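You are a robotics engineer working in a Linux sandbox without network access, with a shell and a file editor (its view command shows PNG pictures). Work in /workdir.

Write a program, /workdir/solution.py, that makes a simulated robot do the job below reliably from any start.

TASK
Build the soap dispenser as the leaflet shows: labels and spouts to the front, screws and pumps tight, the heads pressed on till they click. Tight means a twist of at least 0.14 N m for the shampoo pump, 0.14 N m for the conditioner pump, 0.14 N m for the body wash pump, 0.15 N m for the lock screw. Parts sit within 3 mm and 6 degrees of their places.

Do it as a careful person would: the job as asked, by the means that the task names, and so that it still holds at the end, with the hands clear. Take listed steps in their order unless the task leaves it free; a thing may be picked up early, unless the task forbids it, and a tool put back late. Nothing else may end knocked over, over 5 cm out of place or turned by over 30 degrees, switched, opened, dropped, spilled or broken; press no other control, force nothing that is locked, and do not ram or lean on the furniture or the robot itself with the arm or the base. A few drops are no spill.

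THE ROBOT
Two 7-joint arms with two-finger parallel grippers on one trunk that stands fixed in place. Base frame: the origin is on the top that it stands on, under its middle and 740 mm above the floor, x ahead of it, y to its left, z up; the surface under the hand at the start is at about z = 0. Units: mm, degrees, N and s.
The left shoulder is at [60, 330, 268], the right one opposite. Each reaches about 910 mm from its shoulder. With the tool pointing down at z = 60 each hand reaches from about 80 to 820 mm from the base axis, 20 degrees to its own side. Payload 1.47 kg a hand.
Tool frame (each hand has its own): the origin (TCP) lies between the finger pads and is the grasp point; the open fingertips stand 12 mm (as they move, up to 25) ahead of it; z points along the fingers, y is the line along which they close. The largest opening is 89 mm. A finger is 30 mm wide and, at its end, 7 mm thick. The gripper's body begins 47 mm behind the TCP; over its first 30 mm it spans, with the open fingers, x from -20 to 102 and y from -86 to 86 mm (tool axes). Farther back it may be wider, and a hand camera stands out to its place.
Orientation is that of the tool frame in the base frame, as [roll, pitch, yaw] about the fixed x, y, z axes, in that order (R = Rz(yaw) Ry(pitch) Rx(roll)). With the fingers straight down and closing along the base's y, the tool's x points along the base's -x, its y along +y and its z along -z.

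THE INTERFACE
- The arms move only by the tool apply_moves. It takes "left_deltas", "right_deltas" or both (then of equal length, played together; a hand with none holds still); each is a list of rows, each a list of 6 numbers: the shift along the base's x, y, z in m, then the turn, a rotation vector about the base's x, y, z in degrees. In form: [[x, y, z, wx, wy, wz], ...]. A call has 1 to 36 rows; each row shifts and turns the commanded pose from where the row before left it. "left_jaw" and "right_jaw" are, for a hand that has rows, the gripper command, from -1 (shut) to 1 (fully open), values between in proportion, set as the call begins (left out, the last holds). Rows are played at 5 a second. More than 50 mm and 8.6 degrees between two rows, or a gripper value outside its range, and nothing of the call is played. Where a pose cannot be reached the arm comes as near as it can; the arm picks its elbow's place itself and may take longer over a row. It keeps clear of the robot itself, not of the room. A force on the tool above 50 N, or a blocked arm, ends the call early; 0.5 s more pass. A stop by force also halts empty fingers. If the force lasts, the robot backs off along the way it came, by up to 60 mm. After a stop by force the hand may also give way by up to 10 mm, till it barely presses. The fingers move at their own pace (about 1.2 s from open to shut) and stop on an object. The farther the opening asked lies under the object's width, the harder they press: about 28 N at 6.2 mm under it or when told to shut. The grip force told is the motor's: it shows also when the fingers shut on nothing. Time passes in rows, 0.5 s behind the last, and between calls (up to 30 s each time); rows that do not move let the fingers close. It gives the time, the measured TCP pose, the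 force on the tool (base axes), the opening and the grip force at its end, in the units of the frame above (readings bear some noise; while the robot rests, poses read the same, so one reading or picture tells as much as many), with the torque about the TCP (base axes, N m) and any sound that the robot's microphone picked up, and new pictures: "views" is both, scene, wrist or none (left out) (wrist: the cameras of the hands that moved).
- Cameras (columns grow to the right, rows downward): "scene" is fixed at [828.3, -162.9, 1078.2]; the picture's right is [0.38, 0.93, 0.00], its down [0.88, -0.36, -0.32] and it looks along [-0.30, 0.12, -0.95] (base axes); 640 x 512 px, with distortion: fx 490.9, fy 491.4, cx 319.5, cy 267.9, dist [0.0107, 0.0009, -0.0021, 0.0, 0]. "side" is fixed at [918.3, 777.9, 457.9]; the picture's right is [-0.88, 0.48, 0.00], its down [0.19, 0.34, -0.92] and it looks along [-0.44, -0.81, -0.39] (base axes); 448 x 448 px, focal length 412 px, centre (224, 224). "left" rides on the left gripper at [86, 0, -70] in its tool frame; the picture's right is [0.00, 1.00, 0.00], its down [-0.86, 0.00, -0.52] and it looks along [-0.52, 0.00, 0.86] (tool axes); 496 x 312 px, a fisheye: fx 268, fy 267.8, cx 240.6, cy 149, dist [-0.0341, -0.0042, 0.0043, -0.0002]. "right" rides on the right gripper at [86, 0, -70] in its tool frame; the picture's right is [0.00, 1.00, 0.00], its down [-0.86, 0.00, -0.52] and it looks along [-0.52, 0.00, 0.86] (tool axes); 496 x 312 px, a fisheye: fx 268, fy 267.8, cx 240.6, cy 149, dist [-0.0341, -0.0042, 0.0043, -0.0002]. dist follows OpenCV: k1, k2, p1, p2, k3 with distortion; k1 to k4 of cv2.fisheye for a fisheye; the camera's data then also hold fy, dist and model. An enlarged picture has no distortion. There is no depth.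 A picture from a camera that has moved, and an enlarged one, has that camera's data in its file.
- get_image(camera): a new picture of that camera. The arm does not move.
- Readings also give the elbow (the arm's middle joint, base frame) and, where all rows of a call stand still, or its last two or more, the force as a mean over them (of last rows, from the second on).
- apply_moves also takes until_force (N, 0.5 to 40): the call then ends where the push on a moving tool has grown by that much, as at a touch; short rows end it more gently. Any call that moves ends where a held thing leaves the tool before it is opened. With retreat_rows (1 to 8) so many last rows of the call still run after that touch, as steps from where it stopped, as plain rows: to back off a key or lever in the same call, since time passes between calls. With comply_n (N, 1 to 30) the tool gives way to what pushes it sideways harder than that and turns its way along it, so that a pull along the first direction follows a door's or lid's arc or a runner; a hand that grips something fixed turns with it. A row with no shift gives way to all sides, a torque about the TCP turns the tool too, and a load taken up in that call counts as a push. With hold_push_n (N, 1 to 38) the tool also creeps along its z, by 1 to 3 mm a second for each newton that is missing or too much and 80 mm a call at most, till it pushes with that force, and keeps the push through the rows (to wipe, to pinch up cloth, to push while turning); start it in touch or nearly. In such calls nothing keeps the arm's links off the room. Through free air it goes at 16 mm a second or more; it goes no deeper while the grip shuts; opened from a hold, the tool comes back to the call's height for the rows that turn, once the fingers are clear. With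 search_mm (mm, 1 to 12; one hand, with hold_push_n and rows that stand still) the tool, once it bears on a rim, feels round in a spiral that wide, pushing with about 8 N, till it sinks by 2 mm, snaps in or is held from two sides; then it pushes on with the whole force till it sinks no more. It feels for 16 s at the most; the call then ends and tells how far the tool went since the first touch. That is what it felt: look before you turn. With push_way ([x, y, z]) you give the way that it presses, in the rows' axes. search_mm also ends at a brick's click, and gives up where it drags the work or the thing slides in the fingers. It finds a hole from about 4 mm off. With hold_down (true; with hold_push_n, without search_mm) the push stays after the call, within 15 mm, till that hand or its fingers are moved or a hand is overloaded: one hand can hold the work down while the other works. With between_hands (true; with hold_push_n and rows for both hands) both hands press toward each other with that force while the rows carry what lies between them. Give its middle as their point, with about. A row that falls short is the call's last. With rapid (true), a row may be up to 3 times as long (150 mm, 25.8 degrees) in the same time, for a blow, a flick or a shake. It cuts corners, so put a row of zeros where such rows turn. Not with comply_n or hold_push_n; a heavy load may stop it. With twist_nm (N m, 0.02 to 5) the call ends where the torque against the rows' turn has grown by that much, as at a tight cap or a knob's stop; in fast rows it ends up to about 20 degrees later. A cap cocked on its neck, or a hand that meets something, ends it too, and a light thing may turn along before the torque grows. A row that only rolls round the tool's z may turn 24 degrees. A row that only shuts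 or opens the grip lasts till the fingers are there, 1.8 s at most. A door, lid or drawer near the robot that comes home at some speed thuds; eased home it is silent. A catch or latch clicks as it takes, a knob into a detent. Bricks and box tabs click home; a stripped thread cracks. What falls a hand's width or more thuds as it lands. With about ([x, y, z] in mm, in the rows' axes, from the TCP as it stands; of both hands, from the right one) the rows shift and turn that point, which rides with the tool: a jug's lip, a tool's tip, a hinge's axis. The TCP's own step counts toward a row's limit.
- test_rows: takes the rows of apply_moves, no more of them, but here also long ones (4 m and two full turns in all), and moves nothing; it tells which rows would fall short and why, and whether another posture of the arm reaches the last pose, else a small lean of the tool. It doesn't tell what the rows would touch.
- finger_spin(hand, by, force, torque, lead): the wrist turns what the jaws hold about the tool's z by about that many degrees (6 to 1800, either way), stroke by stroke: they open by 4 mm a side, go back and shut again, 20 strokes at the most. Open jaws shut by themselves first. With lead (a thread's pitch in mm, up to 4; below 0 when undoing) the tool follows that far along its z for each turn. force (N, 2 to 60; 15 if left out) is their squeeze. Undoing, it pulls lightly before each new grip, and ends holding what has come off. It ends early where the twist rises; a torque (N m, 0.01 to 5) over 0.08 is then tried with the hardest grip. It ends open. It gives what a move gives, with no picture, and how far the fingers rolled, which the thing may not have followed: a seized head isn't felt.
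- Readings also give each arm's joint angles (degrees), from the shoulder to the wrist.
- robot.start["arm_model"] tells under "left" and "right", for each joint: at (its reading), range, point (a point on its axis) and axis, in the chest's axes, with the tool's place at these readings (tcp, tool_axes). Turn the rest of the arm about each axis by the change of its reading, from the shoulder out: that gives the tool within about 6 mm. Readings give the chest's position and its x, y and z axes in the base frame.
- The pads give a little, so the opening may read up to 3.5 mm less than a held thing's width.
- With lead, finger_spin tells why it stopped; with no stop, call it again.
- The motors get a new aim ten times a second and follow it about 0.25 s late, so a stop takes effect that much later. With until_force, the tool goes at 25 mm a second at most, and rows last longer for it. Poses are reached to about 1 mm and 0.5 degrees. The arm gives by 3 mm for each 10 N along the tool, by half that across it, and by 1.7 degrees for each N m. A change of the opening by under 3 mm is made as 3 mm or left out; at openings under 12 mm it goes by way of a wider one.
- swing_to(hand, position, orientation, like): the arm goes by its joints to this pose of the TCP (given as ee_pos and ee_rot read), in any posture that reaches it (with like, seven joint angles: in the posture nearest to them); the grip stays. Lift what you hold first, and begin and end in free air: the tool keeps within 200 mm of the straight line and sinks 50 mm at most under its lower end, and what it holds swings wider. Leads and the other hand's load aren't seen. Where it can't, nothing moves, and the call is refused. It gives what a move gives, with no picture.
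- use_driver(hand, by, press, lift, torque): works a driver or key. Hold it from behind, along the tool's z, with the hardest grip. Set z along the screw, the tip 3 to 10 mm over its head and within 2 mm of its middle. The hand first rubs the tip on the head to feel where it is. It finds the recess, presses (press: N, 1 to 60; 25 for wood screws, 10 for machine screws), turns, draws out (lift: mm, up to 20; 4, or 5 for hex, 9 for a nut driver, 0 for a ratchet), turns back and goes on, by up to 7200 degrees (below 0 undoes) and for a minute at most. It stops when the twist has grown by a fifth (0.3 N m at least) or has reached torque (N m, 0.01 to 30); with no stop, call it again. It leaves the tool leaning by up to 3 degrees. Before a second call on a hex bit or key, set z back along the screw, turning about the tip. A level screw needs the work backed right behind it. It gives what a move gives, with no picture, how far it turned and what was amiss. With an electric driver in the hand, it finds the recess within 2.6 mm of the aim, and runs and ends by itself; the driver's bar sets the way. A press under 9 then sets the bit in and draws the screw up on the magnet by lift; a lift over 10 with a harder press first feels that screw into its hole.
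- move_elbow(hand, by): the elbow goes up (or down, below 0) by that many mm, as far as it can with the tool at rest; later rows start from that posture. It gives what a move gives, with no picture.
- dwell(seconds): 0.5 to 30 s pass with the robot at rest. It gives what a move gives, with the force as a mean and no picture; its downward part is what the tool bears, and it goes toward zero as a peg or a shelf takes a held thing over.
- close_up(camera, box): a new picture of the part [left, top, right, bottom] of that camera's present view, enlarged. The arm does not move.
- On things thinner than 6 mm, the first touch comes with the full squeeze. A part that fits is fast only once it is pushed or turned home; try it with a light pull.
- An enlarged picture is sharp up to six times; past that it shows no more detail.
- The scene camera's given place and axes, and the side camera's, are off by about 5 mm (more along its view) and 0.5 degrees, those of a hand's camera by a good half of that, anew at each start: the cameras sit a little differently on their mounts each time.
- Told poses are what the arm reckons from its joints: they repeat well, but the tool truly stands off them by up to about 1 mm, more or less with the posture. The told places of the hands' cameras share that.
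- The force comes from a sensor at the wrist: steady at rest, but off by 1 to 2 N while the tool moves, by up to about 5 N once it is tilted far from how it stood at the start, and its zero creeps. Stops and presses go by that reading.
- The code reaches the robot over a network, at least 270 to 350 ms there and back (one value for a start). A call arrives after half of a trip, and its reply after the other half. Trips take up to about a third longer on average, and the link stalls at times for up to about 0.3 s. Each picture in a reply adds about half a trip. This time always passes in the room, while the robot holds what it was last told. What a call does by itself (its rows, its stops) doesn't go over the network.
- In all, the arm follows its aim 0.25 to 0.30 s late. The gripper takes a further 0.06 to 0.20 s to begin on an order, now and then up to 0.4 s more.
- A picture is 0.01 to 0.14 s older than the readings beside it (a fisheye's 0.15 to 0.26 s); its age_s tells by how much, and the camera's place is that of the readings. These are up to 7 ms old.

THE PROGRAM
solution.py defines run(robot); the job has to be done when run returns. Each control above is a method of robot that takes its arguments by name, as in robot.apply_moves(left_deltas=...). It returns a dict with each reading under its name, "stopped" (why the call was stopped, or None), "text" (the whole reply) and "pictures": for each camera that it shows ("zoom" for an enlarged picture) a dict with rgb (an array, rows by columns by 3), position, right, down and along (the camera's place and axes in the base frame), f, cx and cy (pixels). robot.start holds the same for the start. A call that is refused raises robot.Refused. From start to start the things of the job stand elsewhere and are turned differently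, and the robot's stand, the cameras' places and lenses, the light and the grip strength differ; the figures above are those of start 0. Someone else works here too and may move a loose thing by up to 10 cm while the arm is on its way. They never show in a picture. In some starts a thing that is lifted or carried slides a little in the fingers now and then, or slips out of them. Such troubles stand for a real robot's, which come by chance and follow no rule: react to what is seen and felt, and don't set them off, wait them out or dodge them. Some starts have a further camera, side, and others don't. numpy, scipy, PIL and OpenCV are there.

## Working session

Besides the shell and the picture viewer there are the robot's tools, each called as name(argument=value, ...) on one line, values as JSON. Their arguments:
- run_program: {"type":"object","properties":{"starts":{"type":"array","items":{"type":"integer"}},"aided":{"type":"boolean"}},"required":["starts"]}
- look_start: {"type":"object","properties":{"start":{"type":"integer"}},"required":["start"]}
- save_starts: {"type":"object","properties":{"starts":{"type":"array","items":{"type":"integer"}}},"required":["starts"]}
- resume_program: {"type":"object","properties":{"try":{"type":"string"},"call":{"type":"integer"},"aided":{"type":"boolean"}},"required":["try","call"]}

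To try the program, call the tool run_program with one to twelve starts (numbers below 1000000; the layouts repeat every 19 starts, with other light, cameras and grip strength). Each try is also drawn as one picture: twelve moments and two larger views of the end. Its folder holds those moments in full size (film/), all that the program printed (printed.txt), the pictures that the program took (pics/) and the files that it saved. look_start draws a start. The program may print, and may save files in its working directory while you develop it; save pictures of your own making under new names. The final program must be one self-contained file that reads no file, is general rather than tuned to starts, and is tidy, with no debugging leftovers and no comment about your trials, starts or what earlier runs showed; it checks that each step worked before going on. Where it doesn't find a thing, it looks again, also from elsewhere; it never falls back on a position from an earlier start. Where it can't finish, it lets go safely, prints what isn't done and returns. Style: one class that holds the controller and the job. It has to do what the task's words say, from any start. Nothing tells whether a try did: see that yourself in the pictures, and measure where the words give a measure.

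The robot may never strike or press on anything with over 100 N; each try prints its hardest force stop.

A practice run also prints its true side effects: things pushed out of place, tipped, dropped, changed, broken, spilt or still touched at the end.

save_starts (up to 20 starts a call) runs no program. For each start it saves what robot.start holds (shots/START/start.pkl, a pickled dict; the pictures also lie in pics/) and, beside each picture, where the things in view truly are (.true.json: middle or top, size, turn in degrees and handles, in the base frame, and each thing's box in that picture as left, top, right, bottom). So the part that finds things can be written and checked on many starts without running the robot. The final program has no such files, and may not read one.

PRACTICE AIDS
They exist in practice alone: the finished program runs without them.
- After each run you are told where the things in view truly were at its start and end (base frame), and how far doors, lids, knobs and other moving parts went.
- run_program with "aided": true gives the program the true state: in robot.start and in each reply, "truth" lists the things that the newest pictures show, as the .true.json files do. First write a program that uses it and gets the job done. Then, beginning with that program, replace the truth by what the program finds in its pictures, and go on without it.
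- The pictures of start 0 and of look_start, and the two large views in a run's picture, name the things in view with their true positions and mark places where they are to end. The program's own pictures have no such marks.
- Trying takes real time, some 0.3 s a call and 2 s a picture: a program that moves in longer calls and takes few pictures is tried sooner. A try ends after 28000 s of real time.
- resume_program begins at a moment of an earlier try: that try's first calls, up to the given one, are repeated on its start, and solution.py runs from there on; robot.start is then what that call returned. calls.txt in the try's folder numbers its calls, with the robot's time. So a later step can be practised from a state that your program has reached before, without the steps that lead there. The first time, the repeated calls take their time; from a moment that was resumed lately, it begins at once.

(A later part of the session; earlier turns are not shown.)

```bash
cd /workdir && wc -l src/*.py dev/*.py && cat build.sh lg.sh
```

```text
   79 src/a_geom.py
  335 src/b_vision.py
   99 src/c_parts.py
   82 src/d_search.py
  324 src/e_robot.py
    9 dev/c1.py
    9 dev/c2.py
   26 dev/col.py
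   18 dev/e1.py
   21 dev/e2.py
    8 dev/e3.py
   18 dev/e4.py
   10 dev/fitlib.py
   69 dev/harness.py
   16 dev/m1.py
   33 dev/m2.py
   37 dev/m3.py
   29 dev/m4.py
   18 dev/meas.py
   18 dev/reach.py
   19 dev/s1.py
   12 dev/s2.py
   12 dev/t1.py
   18 dev/t2.py
   60 dev/t3.py
   37 dev/vis.py
   81 dev/xlib.py
 1497 total
#!/bin/bash
# ./build.sh            final program;  ./build.sh dev/tN.py   with harness and test script
cd /workdir
if [ -z "$1" ]; then cat src/*.py > solution.py; else cat src/*.py dev/harness.py "$1" > solution.py; fi
python3 -m py_compile solution.py && (python3 -m pyflakes solution.py 2>/dev/null | grep -v "imported but\|redefinition" | head; true)
#!/bin/bash
# ./lg.sh RUN START [from call] [to call] [width]
awk -v a=${3:-0} -v b=${4:-99999} '{n=$1; gsub(/\[/,"",n); if ($1 ~ /^\[/) c=n+0; if (c>=a && c<=b) print}' runs/$1_start$2/log.txt | sed -E "s/ +/ /g; s/\[ /[/g; s/ \]/]/g; s/'(left|right)_jaw': (-?[0-9]\.[0-9]{1,2})[0-9]*/jaw \2/; s/'hand': '[a-z]*',? ?//; s/^\[([0-9]+) [0-9]+\]/\1/" | cut -c1-${5:-260}
```

```bash
cd /workdir && cat src/a_geom.py src/b_vision.py
```

```text
"""Builds the soap dispenser of the leaflet with two arms.

Every part is a small solid model whose edges are fitted to pictures. The scene camera tells
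roughly where things are; the hand cameras, calibrated on the stand, measure each part before it
is gripped, again in the fingers, and the place where it goes. Lengths are mm, angles degrees.
"""
import math
from collections import namedtuple
from functools import lru_cache

import cv2
import numpy as np
from scipy.fft import fft2, ifft2
from scipy.optimize import least_squares
from scipy.spatial.transform import Rotation


# ---------------------------------------------------------------- poses (4 x 4 matrices)

def shift(x=0.0, y=0.0, z=0.0):
    pose = np.eye(4)
    pose[:3, 3] = x, y, z
    return pose


def turn(x=0.0, y=0.0, z=0.0):
    pose = np.eye(4)
    pose[:3, :3] = Rotation.from_rotvec([x, y, z], degrees=True).as_matrix()
    return pose


def flat(x, y, z, yaw):
    return shift(x, y, z) @ turn(z=yaw)


def nudge(step):
    """The pose for six numbers: a shift and a rotation vector."""
    return shift(*step[:3]) @ turn(*step[3:])


def inv(pose):
    return np.linalg.inv(pose)


def apply(pose, points):
    return np.asarray(points, float) @ pose[:3, :3].T + pose[:3, 3]


def heading(vector):
    return math.degrees(math.atan2(vector[1], vector[0]))


def yaw_of(pose):
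    return heading(pose[:, 0])


def lean_of(pose):
    return math.degrees(math.acos(np.clip(pose[2, 2], -1, 1)))


def wrap(angle, period=360.0):
    return (angle + period / 2) % period - period / 2


def apart(a, b):
    """The distance of two poses, seen from above."""
    return float(np.linalg.norm(a[:2, 3] - b[:2, 3]))


def differ(a, b, distance, angle):
    error = inv(a) @ b
    return (np.linalg.norm(error[:3, 3]) > distance
            or Rotation.from_matrix(error[:3, :3]).magnitude() > math.radians(angle))


def downward(yaw, pitch=0.0):
    """The tool pointing down with its camera toward yaw; pitch swings the fingers that way."""
    return turn(z=yaw) @ turn(x=180) @ turn(y=pitch)


# ---------------------------------------------------------------- solid models

# An upright prism with a rounded rectangle as its outline. Its kind is "body", "hole" or
# "mark" (an outline on a top).
Solid = namedtuple("Solid", "width depth radius low high x y kind", defaults=(0.0, 0.0, "body"))


def rod(diameter, low, high, x=0.0, y=0.0, kind="body"):
    return Solid(diameter, diameter, diameter / 2, low, high, x, y, kind)


@lru_cache(maxsize=None)
def outline(solid, step):
    """Points round a solid's outline, about step apart, and their outward normals."""
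    points, normals = [], []
    half = np.array([solid.width, solid.depth]) / 2 - solid.radius
    corners = half * np.array([[1, 1], [-1, 1], [-1, -1], [1, -1]])
    for k in range(4):
        count = max(1, round(solid.radius * math.pi / 2 / step))
        angles = (k + (np.arange(count) + 0.5) / count) * math.pi / 2
        arc = np.stack([np.cos(angles), np.sin(angles)], 1)
        points.append(corners[k] + solid.radius * arc)
        normals.append(arc)
        side = corners[(k + 1) % 4] - corners[k]
        count = round(np.linalg.norm(side) / step)
        points.append(corners[k] + np.outer((np.arange(count) + 0.5) / max(count, 1), side))
        facing = np.array([math.cos((k + 1) * math.pi / 2), math.sin((k + 1) * math.pi / 2)])
        points[-1] = points[-1] + solid.radius * facing
        normals.append(np.tile(facing, (count, 1)))
    return np.vstack(points) + [solid.x, solid.y], np.vstack(normals)


@lru_cache(maxsize=None)
def surface(model):
    """Points all over a model's sides."""
    points = []
    for solid in model:
        if solid.kind == "body":
            rim = outline(solid, 5.0)[0]
            for z in np.linspace(solid.low, solid.high, math.ceil((solid.high - solid.low) / 9) + 1):
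                points.append(np.column_stack([rim, np.full(len(rim), z)]))
    return np.vstack(points)


def extent(solid, directions):
    """How far a solid's outline extends along each of these level directions."""
    half = np.array([solid.width, solid.depth]) / 2 - solid.radius
    return np.abs(directions) @ half + solid.radius + directions @ [solid.x, solid.y]


def clearance(solid, points):
    """The distance of points from a solid, below zero inside it."""
    half = np.array([solid.width, solid.depth]) / 2 - solid.radius
    out = np.abs(points[..., :2] - [solid.x, solid.y]) - half
    level = np.linalg.norm(np.maximum(out, 0), axis=-1) + np.minimum(out.max(-1), 0) - solid.radius
    height = np.maximum(solid.low - points[..., 2], points[..., 2] - solid.high)
    return np.hypot(np.maximum(level, 0), np.maximum(height, 0)) + np.minimum(np.maximum(level, height), 0)


def room(things, points):
    """The distance of points from the nearest of the things (models and poses)."""
    least = np.full(len(points), np.inf)
    for model, pose in things:
        local = apply(inv(pose), points)
        distance = np.min([clearance(solid, local) for solid in model if solid.kind == "body"], 0)
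        for solid in model:
            if solid.kind == "hole":
                distance = np.maximum(distance, -clearance(solid._replace(high=solid.high + 9), local))
        least = np.minimum(least, distance)
    return least


def grown(model, by):
    return tuple(s._replace(width=s.width + 2 * by, depth=s.depth + 2 * by, low=s.low - by, high=s.high + by)
                 for s in model)


def moved(model, x, y, z):
    return tuple(s._replace(x=s.x + x, y=s.y + y, low=s.low + z, high=s.high + z) for s in model)


COMPASS = np.array([[math.cos(k * math.pi / 8), math.sin(k * math.pi / 8)] for k in range(16)])
FACES = np.vstack([np.column_stack([COMPASS, np.zeros(16)]), [[0, 0, 1], [0, 0, -1]]])


def hidden(model, points, eye):
    """Which points the model's solids hide from the eye (all in the model's frame)."""
    start, rate = points @ FACES.T, (eye - points) @ FACES.T
    rate = np.where(np.abs(rate) < 1e-9, 1e-9, rate)

    def passage(solid, growth):
        cross = (np.append(extent(solid, COMPASS), [solid.high, -solid.low]) + growth - start) / rate
        return np.where(rate < 0, cross, 0).max(1, initial=0), np.where(rate > 0, cross, 1).min(1, initial=1)

    holes = [passage(solid, 0.25) for solid in model if solid.kind == "hole"]
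    result = np.zeros(len(points), bool)
    for solid in model:
        if solid.kind == "body":
            enter, leave = passage(solid, -0.35)
            result |= np.all([enter < leave, *((first > enter) | (last < leave) for first, last in holes)], 0)
    return result


def contour(model, eye, step):
    """Points on the model's edges, their tangents, and whether the eye sees them."""
    points, tangents = [], []
    for solid in model:
        rim, normals = outline(solid, step)
        for z in {solid.high, solid.low}:
            points.append(np.column_stack([rim, np.full(len(rim), z)]))
            tangents.append(np.column_stack([-normals[:, 1], normals[:, 0], np.zeros(len(rim))]))
        if solid.kind == "body" and solid.high - solid.low > 5:
            angles = np.radians(np.arange(0.5, 360))
            round_ = np.stack([np.cos(angles), np.sin(angles)], 1)
            facing = round_ @ eye[:2] - extent(solid, round_) > 0
            half = np.array([solid.width, solid.depth]) / 2 - solid.radius
            count = round((solid.high - solid.low) / step)
            heights = solid.low + (np.arange(count) + 0.5) / max(count, 1) * (solid.high - solid.low)
            for normal in round_[facing != np.roll(facing, 1)]:
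                foot = np.sign(normal) * half + solid.radius * normal + [solid.x, solid.y]
                points.append(np.column_stack([np.tile(foot, (count, 1)), heights]))
                tangents.append(np.tile([0.0, 0.0, 1.0], (count, 1)))
    points = np.vstack(points)
    return points, np.vstack(tangents), ~hidden(model, points, eye)


# ---------------------------------------------------------------- pictures

def camera_pose(picture):
    pose = np.eye(4)
    pose[:3] = np.column_stack([picture[k] for k in ("right", "down", "along", "position")])
    pose[:3, :3] = Rotation.from_matrix(pose[:3, :3]).as_matrix()
    return pose


def make_view(picture, mount, screens=()):
    """A picture with its camera's pose, corrected by mount. Screens: (model, pose) in its way."""
    told = camera_pose(picture)
    image = cv2.GaussianBlur(picture["rgb"].astype(np.float32), (0, 0), 0.9)
    return dict(picture, told=told, pose=told @ mount, image=image, screens=list(screens), fields={})


def project(view, points, pose=None):
    local = apply(inv(view["pose"] if pose is None else pose), points)
    x, y, z = local[..., 0], local[..., 1], local[..., 2]
    if view.get("model") == "fisheye":
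        radius = np.hypot(x, y) + 1e-9
        angle = np.arctan2(radius, z)
        scale = angle * np.polyval(np.append(view["dist"][::-1], 1), angle ** 2) / radius
        x, y = x * scale, y * scale
    else:
        x, y = x / np.maximum(z, 1e-3), y / np.maximum(z, 1e-3)
        if view.get("model") == "radial":
            k1, k2, p1, p2, k3 = view["dist"]
            r2 = x * x + y * y
            gain = 1 + r2 * (k1 + r2 * (k2 + r2 * k3))
            x, y = (x * gain + 2 * p1 * x * y + p2 * (r2 + 2 * x * x),
                    y * gain + 2 * p2 * x * y + p1 * (r2 + 2 * y * y))
    return np.stack([view["cx"] + view["f"] * x, view["cy"] + view.get("fy", view["f"]) * y], -1)


def sample(image, pixels):
    pixels = np.asarray(pixels, np.float32)
    grid = pixels.reshape(len(pixels), -1, 2)
    values = cv2.remap(image, grid, None, cv2.INTER_LINEAR, borderMode=cv2.BORDER_REPLICATE)
    return values.reshape(pixels.shape[:-1] + image.shape[2:])


def in_sight(view, points, others=()):
    pixels = project(view, points)
    seen = ((pixels > 3) & (pixels < np.array(view["image"].shape[1::-1]) - 4)).all(-1)
    for model, pose in view["screens"] + list(others):
        back = inv(pose)
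        seen[seen] = ~hidden(model, apply(back, points[seen]), apply(back, view["pose"][:3, 3]))
    return seen


def grain(view, point):
    """The size of a pixel at a point, in mm."""
    return 0.1 / max(np.linalg.norm(np.diff(project(view, [point, point + 0.1 * view["pose"][:3, 0]]), axis=0)), 1e-3)


def visible_edges(view, model, pose, step, others=()):
    """The model's edge points that a view shows, with their pixels and normals in the picture."""
    points, tangents, seen = contour(model, apply(inv(pose), view["pose"][:3, 3]), step)
    seen[seen] = in_sight(view, apply(pose, points[seen]), others)
    points, tangents = points[seen], tangents[seen]
    pixels = project(view, apply(pose, points))
    along = project(view, apply(pose, points + 0.1 * tangents)) - pixels
    along /= np.linalg.norm(along, axis=1, keepdims=True) + 1e-9
    return points, pixels, along[:, ::-1] * [1, -1]


def edge_field(image, blur):
    """Thin edges as a blurred field of doubled normal angles: about 1 long on a clear edge."""
    light = np.log(image + 14.0)
    gx, gy = (cv2.Sobel(light, cv2.CV_32F, dx, 1 - dx, scale=0.125) for dx in (1, 0))
    xx, yy, xy = (gx * gx).mean(2), (gy * gy).mean(2), (gx * gy).mean(2)
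    power = xx + yy
    angle = 0.5 * np.arctan2(2 * xy, xx - yy)
    rows, columns = np.indices(power.shape, np.float32)
    ridge = np.ones(power.shape, bool)
    for way in (1, -1):
        ridge &= power >= cv2.remap(power, columns + way * np.cos(angle), rows + way * np.sin(angle), cv2.INTER_LINEAR)
    field = np.dstack([xx - yy, 2 * xy]) * (ridge / (power + 0.02 ** 2))[..., None]
    field = cv2.GaussianBlur(field.astype(np.float32), (0, 0), blur) * (2.5 * blur)
    return field / np.maximum(np.linalg.norm(field, axis=2, keepdims=True), 1)


def doubled(normals):
    return np.stack([normals[..., 0] ** 2 - normals[..., 1] ** 2, 2 * normals[..., 0] * normals[..., 1]], -1)


def nearest_edges(view, pixels, normals, window):
    """For each pixel the offset along its normal to the best edge within window, and its trust."""
    offsets = np.arange(-math.ceil(window) - 2, math.ceil(window) + 2.1, 0.5)
    line = pixels[:, None] + offsets[None, :, None] * normals[:, None]
    sideways = normals[:, None, ::-1] * [1.2, -1.2]
    profile = sum(sample(view["image"], line + k * sideways) for k in (-1, 0, 1)) / 3
    slope = np.sqrt(((profile[:, 2:] - profile[:, :-2]) ** 2).mean(2))
    contrast = slope / (profile[:, 1:-1].mean(2) + 14.0)
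    peak = (slope[:, 1:-1] >= slope[:, 2:]) & (slope[:, 1:-1] > slope[:, :-2])
    trust = peak * contrast[:, 1:-1] ** 2 / (contrast[:, 1:-1] ** 2 + 0.02 ** 2)
    best = np.argmax(trust * np.exp(-(offsets[2:-2] / window) ** 2), axis=1)
    index = np.arange(len(best))
    before, at, after = (slope[index, best + k] for k in range(3))
    found = offsets[2:-2][best] + 0.25 * np.clip((after - before) / (2 * at - before - after + 1e-6), -1, 1)
    return found, trust[index, best] * (np.abs(found) <= window)


def motion(view, points, pose):
    """How the pixels of model points move with six small steps of the model."""
    base = project(view, apply(pose, points))
    after = [project(view, apply(pose @ nudge(step), points)) for step in 0.01 * np.eye(6)]
    return (np.stack(after, -1) - base[..., None]) / 0.01


def spacing(model):
    """A step between edge points that suits the model's size."""
    size = max(max(s.width, s.depth, s.high - s.low) for s in model)
    return float(np.clip(size / 50, 0.6, 2.5))


def edge_terms(view, model, pose, window, others=()):
    """Linear equations (rows, offsets, weights) that draw a model onto the edges of one view."""
    points, pixels, normals = visible_edges(view, model, pose, spacing(model), others)
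    if len(points) < 5:
        return np.zeros((0, 6)), np.zeros(0), np.zeros(0)
    size = grain(view, apply(pose, points.mean(0)))
    window = max(window / size, 1.5)
    offsets, trust = nearest_edges(view, pixels, normals, window)
    rows = np.einsum("ni,nij->nj", normals, motion(view, points, pose))
    return rows, offsets, trust / (1 + (offsets / (0.4 * window)) ** 2)


def agreement(views, model, pose, others=(), window=0.45):
    """The share of the model's visible edges that the views bear out."""
    trusts = [np.zeros(5)]
    for view in views:
        points, pixels, normals = visible_edges(view, model, pose, spacing(model), others)
        if len(points):
            near = max(window / grain(view, apply(pose, points.mean(0))), 1.0)
            trusts.append(nearest_edges(view, pixels, normals, near)[1])
    return float(np.concatenate(trusts).mean())


def refine(views, model, pose, slack, others=(), windows=(1.5, 1.0, 0.7, 0.5, 0.4, 0.4)):
    """Draws a pose onto the nearest edges. Slack: how free each of its six steps is, 0 for fixed."""
    slack = np.asarray(slack, float)
    total = np.zeros(6)
    for window in windows:
        terms = [edge_terms(view, model, pose, window, others) for view in views]
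        rows, offsets, weights = (np.concatenate(part) for part in zip(*terms))
        rows = rows * slack
        normal = rows.T @ (rows * 0.2 * weights[:, None]) + np.eye(6)
        step = np.linalg.solve(normal, rows.T @ (0.2 * weights * offsets) - total)
        total += step
        pose = pose @ nudge(step * slack)
    return pose


def scan(views, model, pose, spans, step, others=(), keep=3):
    """Tries a lattice of small steps (spans: six half widths) from a pose; gives the best few."""
    spans = np.asarray(spans, float)
    lever = max(max(abs(s.x) + s.width / 2, abs(s.y) + s.depth / 2, abs(s.low), abs(s.high))
                for s in model)
    pitches = np.array([step] * 3 + [math.degrees(1.5 * step / lever)] * 3)
    axes = [pitch * np.arange(-count, count + 1) for pitch, count in zip(pitches, np.round(spans / pitches))]
    lattice = np.stack(np.meshgrid(*axes, indexing="ij"), -1).reshape(-1, 6).astype(np.float32)
    scores = np.zeros(len(lattice))
    for view in views:
        points, pixels, normals = visible_edges(view, model, pose, spacing(model), others)
        if len(points) < 5:
            continue
        every = slice(None, None, 1 + len(points) // 250)
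        blur = round(max(0.6 * step / grain(view, apply(pose, points.mean(0))), 1.0), 1)
        if blur not in view["fields"]:
            view["fields"][blur] = edge_field(view["image"], blur)
        moves = motion(view, points[every], pose).astype(np.float32)
        for first in range(0, len(lattice), 4000):
            tried = pixels[every] + np.tensordot(lattice[first:first + 4000], moves, (1, 2))
            values = sample(view["fields"][blur], tried) * doubled(normals[every])
            scores[first:first + 4000] += np.maximum(values.sum(2), 0).sum(1) * every.step
    poses = []
    while len(poses) < keep and scores.max() >= 0:
        best = lattice[np.argmax(scores)]
        poses.append(pose @ nudge(best))
        scores[(np.abs(lattice - best) <= 2.5 * pitches).all(1)] = -1
    return poses


def fit(views, model, pose, spans, others=(), step=1.0):
    """The pose near this one that suits the views best, and their agreement with it."""
    poses = [refine(views, model, start, spans, others, (1.2 * step, 0.8 * step, 0.6, 0.4, 0.4))
             for start in scan(views, model, pose, spans, step, others)]
    scores = [agreement(views, model, each, others) for each in poses]
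    return poses[int(np.argmax(scores))], max(scores)


def calibrate(views, model, poses):
    """Finds a camera's mount and one level pose of a model from its pose in each of the views."""
    points = [visible_edges(view, model, pose, 8.0)[0] for view, pose in zip(views, poses)]
    pixels = [project(view, apply(pose, each)) for view, pose, each in zip(views, poses, points)]

    def unpack(values):
        return flat(*values[:2], 0, values[2]), nudge(values[3:])

    def errors(values):
        pose, mount = unpack(values)
        offsets = [(project(view, apply(pose, each), view["told"] @ mount) - seen).ravel() / math.sqrt(len(seen))
                   for view, each, seen in zip(views, points, pixels)]
        return np.concatenate([*offsets, values[3:] * [0.07, 0.07, 0.05, 0.6, 0.6, 0.6]])

    return unpack(least_squares(errors, [*poses[0][:2, 3], yaw_of(poses[0]), *np.zeros(6)]).x)
```

```bash
cd /workdir && cat src/c_parts.py src/d_search.py
```

```text
# ---------------------------------------------------------------- the parts

# Models stand on z = 0 with their front toward -y. Floor: the height at which a part waits.
# Level: the height of the outline that a search looks for. Period: the turn that leaves it the same.
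Part = namedtuple("Part", "model floor level period colour", defaults=(None,))

TRAY_FLOOR = 4.0
PLATE, POST_TOP, PAN_FLOOR = 9.6, 115.4, 4.0
POCKET_Y, POCKET_PITCH, POST_X, PAN_Y = 20.0, 62.5, 104.9, -34.4
COLOURS = ("orange", "green", "blue")  # from left to right, as on the leaflet
CHROMAS = {"orange": (0.39, -0.48), "green": (-0.37, -0.31), "blue": (-0.40, 0.45),
           "wood": (0.16, -0.21), "yellow": (0.22, -1.07)}

STAND = (Solid(230.5, 120, 1, 0, PLATE),
         Solid(181.2, 54.2, 1.5, PLATE, 19.4, 0, POCKET_Y),
         *(Solid(47.8, 47.8, 0.1, PLATE, 19.4, k * POCKET_PITCH, POCKET_Y, "hole") for k in (-1, 0, 1)),
         Solid(178.5, 47.5, 1.5, PLATE, 12.9, 0, PAN_Y), Solid(172.5, 41.6, 0.1, PLATE, 12.9, 0, PAN_Y, "hole"),
         *(rod(14, PLATE, POST_TOP - 0.4, k * POST_X, POCKET_Y) for k in (-1, 1)),
         *(rod(6.1, POST_TOP, POST_TOP, k * POST_X, POCKET_Y, "mark") for k in (-1, 1)))
PAN = (Solid(170, 40, 2, 0, 14), Solid(164.5, 34.5, 0.1, PAN_FLOOR, 14, 0, 0, "hole"))
GRID = (Solid(162, 32, 1.5, 0, 3), Solid(24, 8, 1.5, 3, 23),
        *(Solid(4.4, 22.2, 0.1, 3, 3, side * (22 + 10.52 * k), 0, "mark") for side in (-1, 1) for k in range(6)))
FLASK = (Solid(46, 46, 5.3, 0, 104.6), rod(24.7, 104.6, 126), rod(17.2, 126, 126, kind="mark"))
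YOKE = (Solid(228, 40, 8.2, 0, 6), *(rod(27, 0, 6, k * POCKET_PITCH, 0, "hole") for k in (-1, 0, 1)),
        *(rod(7.3, 0, 6, k * POST_X, 0, "hole") for k in (-1, 1)))
SCREW = (rod(5.9, 0, 18), rod(9.9, 18, 24), rod(5.8, 24, 24, kind="mark"))
PUMP = (rod(4.1, 0, 82), rod(13, 92, 105), rod(33, 105, 122.2), rod(30.4, 123.5, 123.5, kind="mark"),
        rod(7.3, 123.5, 138.6))
HEAD = (rod(22, 0, 17), rod(19.2, 18, 18, kind="mark"), Solid(36, 7.7, 1.5, 12, 17, 28, 0))
KEY = (rod(5.4, 0, 92), Solid(55.6, 17.4, 4, 94, 110.3))
BLOCK = (Solid(72, 22, 2, 0, 12), *(rod(6.6, 12, 12, k * 22, 0, "mark") for k in (-1, 1)))

PARTS = {"stand": Part(STAND, 0, 14, 360), "yoke": Part(YOKE, 14, 6, 180),
         "grid": Part(GRID, TRAY_FLOOR, 3, 180), "pan": Part(PAN, TRAY_FLOOR, 14, 180),
         "key": Part(KEY, TRAY_FLOOR, 110, 180, "yellow"), "block": Part(BLOCK, TRAY_FLOOR, 12, 180, "wood"),
         **{f"{colour} flask": Part(FLASK, TRAY_FLOOR, 104, 90, colour) for colour in COLOURS},
         **{f"{colour} pump": Part(PUMP, 11, 122, 0, colour) for colour in COLOURS},
         **{f"{colour} head": Part(HEAD, TRAY_FLOOR, 17, 360, colour) for colour in COLOURS}}
TABLE = ((280, 740), (-560, 560))

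# Fingers close along a model's y: on this width, with their tips at this height and this y.
Grip = namedtuple("Grip", "width height y", defaults=(0.0,))
GRIPS = {"pan": Grip(2.8, 6.5, -18.6), "grid": Grip(8, 9), "flask": Grip(46, 64), "yoke": Grip(40, 0.8),
         "screw": Grip(10, 18.8), "pump": Grip(33, 109), "head": Grip(22, 3), "key": Grip(17.4, 92)}


def kind_of(name):
    return name.split()[-1]


def model_of(name):
    return SCREW if name.endswith("screw") else PARTS[name].model


# ---------------------------------------------------------------- the arms

SIDES = {"left": 1, "right": -1}
CAMERA = shift(86.2, 0, -70.35) @ turn(y=-31.15) @ turn(z=90)  # a hand camera in the tool's frame
LONGEST = 640.0  # from a shoulder to its wrist


def fingertip(gap):
    """How far the fingertips stand ahead of the TCP at an opening."""
    return math.sqrt(55 ** 2 - ((gap - 17) / 2) ** 2) - 29.5


@lru_cache(maxsize=None)
def gripper(gap):
    """The hand in the tool's frame: fingers, links, body, the box on its back and, last, the camera."""
    tip = fingertip(gap)
    fingers = (Solid(width, depth, 0.1, tip - back, tip - front, 0, side * (gap + depth) / 2) for side in (-1, 1)
               for width, depth, front, back in ((31, 7, 0, 9), (31, 13.5, 9, 45), (26, 30, 45, 58), (18, 46, 58, 85)))
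    return (*fingers, Solid(52, 104, 12, -80, -47), Solid(76, 104, 12, -150, -80), Solid(24, 40, 0.1, -118, -80, -45),
            Solid(50, 12, 0.1, -130, -88, 60), Solid(34, 28, 0.1, -98, -66, 95))


def shoulder(hand):
    return np.array([60.0, 330.0 * SIDES[hand], 268.0])


def stretch(hand, pose):
    """How far the wrist lies from the shoulder with the tool at this pose."""
    arm = pose[:3, 3] - 247 * pose[:3, 2] - shoulder(hand)
    along = arm @ pose[:3, 2]
    return math.hypot(along, math.sqrt(arm @ arm - along ** 2) - 76)


def bearing(hand, pose):
    return heading(pose[:3, 3] - shoulder(hand))


def tool_yaw(pose):
    return heading(pose[:, 1]) + 90


def wrist_turn(hand, pose):
    """How far the tool is turned from the middle of the wrist's range."""
    return wrap(tool_yaw(pose) - bearing(hand, pose))


# ---------------------------------------------------------------- searching

def chroma(image):
    """Red and blue against green, whatever the brightness."""
    light = np.log(np.asarray(image, np.float32) + 6.0)
    return light[..., [0, 2]] - light[..., [1]]


def likeness(image, colour, tint):
    """How much pixels have a colour, from 0 to 1. Tint: the chroma of the bare table."""
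    wanted = np.array(CHROMAS[colour], np.float32)
    size = np.linalg.norm(wanted)
    seen = chroma(image) - np.float32(tint)
    along, across = seen @ wanted / size ** 2, seen @ (wanted[::-1] * np.float32([1, -1])) / size ** 2
    return np.clip(2.5 * along - 1, 0, 1) * np.exp(-(across / (0.4 * np.maximum(along, 0.3))) ** 2)


def overhead(views, level, area, cell):
    """The views laid flat on a level, rows along x; also each cell's place and whether it is seen."""
    xs, ys = (np.arange(low, high, cell) for low, high in area)
    places = np.stack(np.meshgrid(xs, ys, [level], indexing="ij"), -1)[:, :, 0]
    image, margin = np.zeros(places.shape, np.float32), np.zeros(places.shape[:2])
    for view in views:
        pixels = project(view, places)
        inside = np.minimum(pixels, np.array(view["image"].shape[1::-1]) - 1 - pixels).min(-1)
        better = inside > margin
        image[better], margin[better] = sample(view["image"], pixels)[better], inside[better]
    return image, places, margin > 2


def search(views, part, floor, area, tint, cell=1.6, keep=5):
    """The likeliest poses of a part that stands on this floor somewhere in the area."""
    image, places, seen = overhead(views, floor + part.level, area, cell)
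    shape = [cv2.getOptimalDFTSize(size) for size in seen.shape]
    spectrum = fft2(edge_field(image, 1.2) @ np.complex64([1, 1j]) * seen, shape)
    points, tangents, shown = contour(part.model, np.array([0, 0, 1e4]), cell)
    near = shown & (np.abs(points[:, 2] - part.level) < 6) & (tangents[:, 2] == 0)
    points, tangents = points[near], tangents[near]
    count = max(1, round(math.radians(part.period) * np.abs(points[:, :2]).max() / cell / 2.5))
    best, yaws = np.zeros(seen.shape), np.zeros(seen.shape)
    for yaw in np.arange(count) * part.period / count:
        cells = np.round(apply(turn(z=yaw), points)[:, :2] / cell).astype(int) % shape
        stencil = np.zeros(shape, np.complex64)
        np.add.at(stencil, tuple(cells.T), (apply(turn(z=yaw), tangents) @ [1, -1j, 0]) ** 2 / len(points))
        score = ifft2(spectrum * fft2(stencil).conj()).real[:len(seen), :seen.shape[1]]
        yaws[score > best] = yaw
        best = np.maximum(best, score)
    if part.colour:
        best *= cv2.GaussianBlur(likeness(image, part.colour, tint), (0, 0), 6 / cell) + 0.05
    poses = []
    for _ in range(keep):
        index = np.unravel_index(np.argmax(best), best.shape)
        poses.append(flat(*places[index][:2], floor, yaws[index]))
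        best[np.linalg.norm(places - places[index], axis=2) < 8] = 0
    return poses


def colour_share(views, part, pose, tint):
    """How much of a part's faces shows its colour."""
    shares = [np.zeros(1)]
    for view in views:
        eye = apply(inv(pose), view["pose"][:3, 3])
        solid = max(part.model, key=lambda s: s.width * s.depth * (s.high - s.low))
        rim, normals = outline(solid, 3.0)
        rings = [np.column_stack([rim - 2.5 * normals, np.full(len(rim), solid.high)]),
                 np.column_stack([rim, np.full(len(rim), solid.high - 5)])]
        points = np.vstack(rings)
        points = apply(pose, points[~hidden(part.model, points, eye)])
        points = points[in_sight(view, points)]
        if len(points):
            shares.append(likeness(sample(view["image"], project(view, points)), part.colour, tint))
    return float(np.concatenate(shares).mean())


def table_tint(views, stand):
    """The chroma of the table round the stand."""
    rim, normals = outline(STAND[0], 6.0)
    points = apply(stand, np.column_stack([rim + 14 * normals, np.zeros(len(rim))]))
    return np.median(np.vstack([chroma(sample(view["image"], project(view, points)))[in_sight(view, points)]
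                                for view in views]), axis=0)
```

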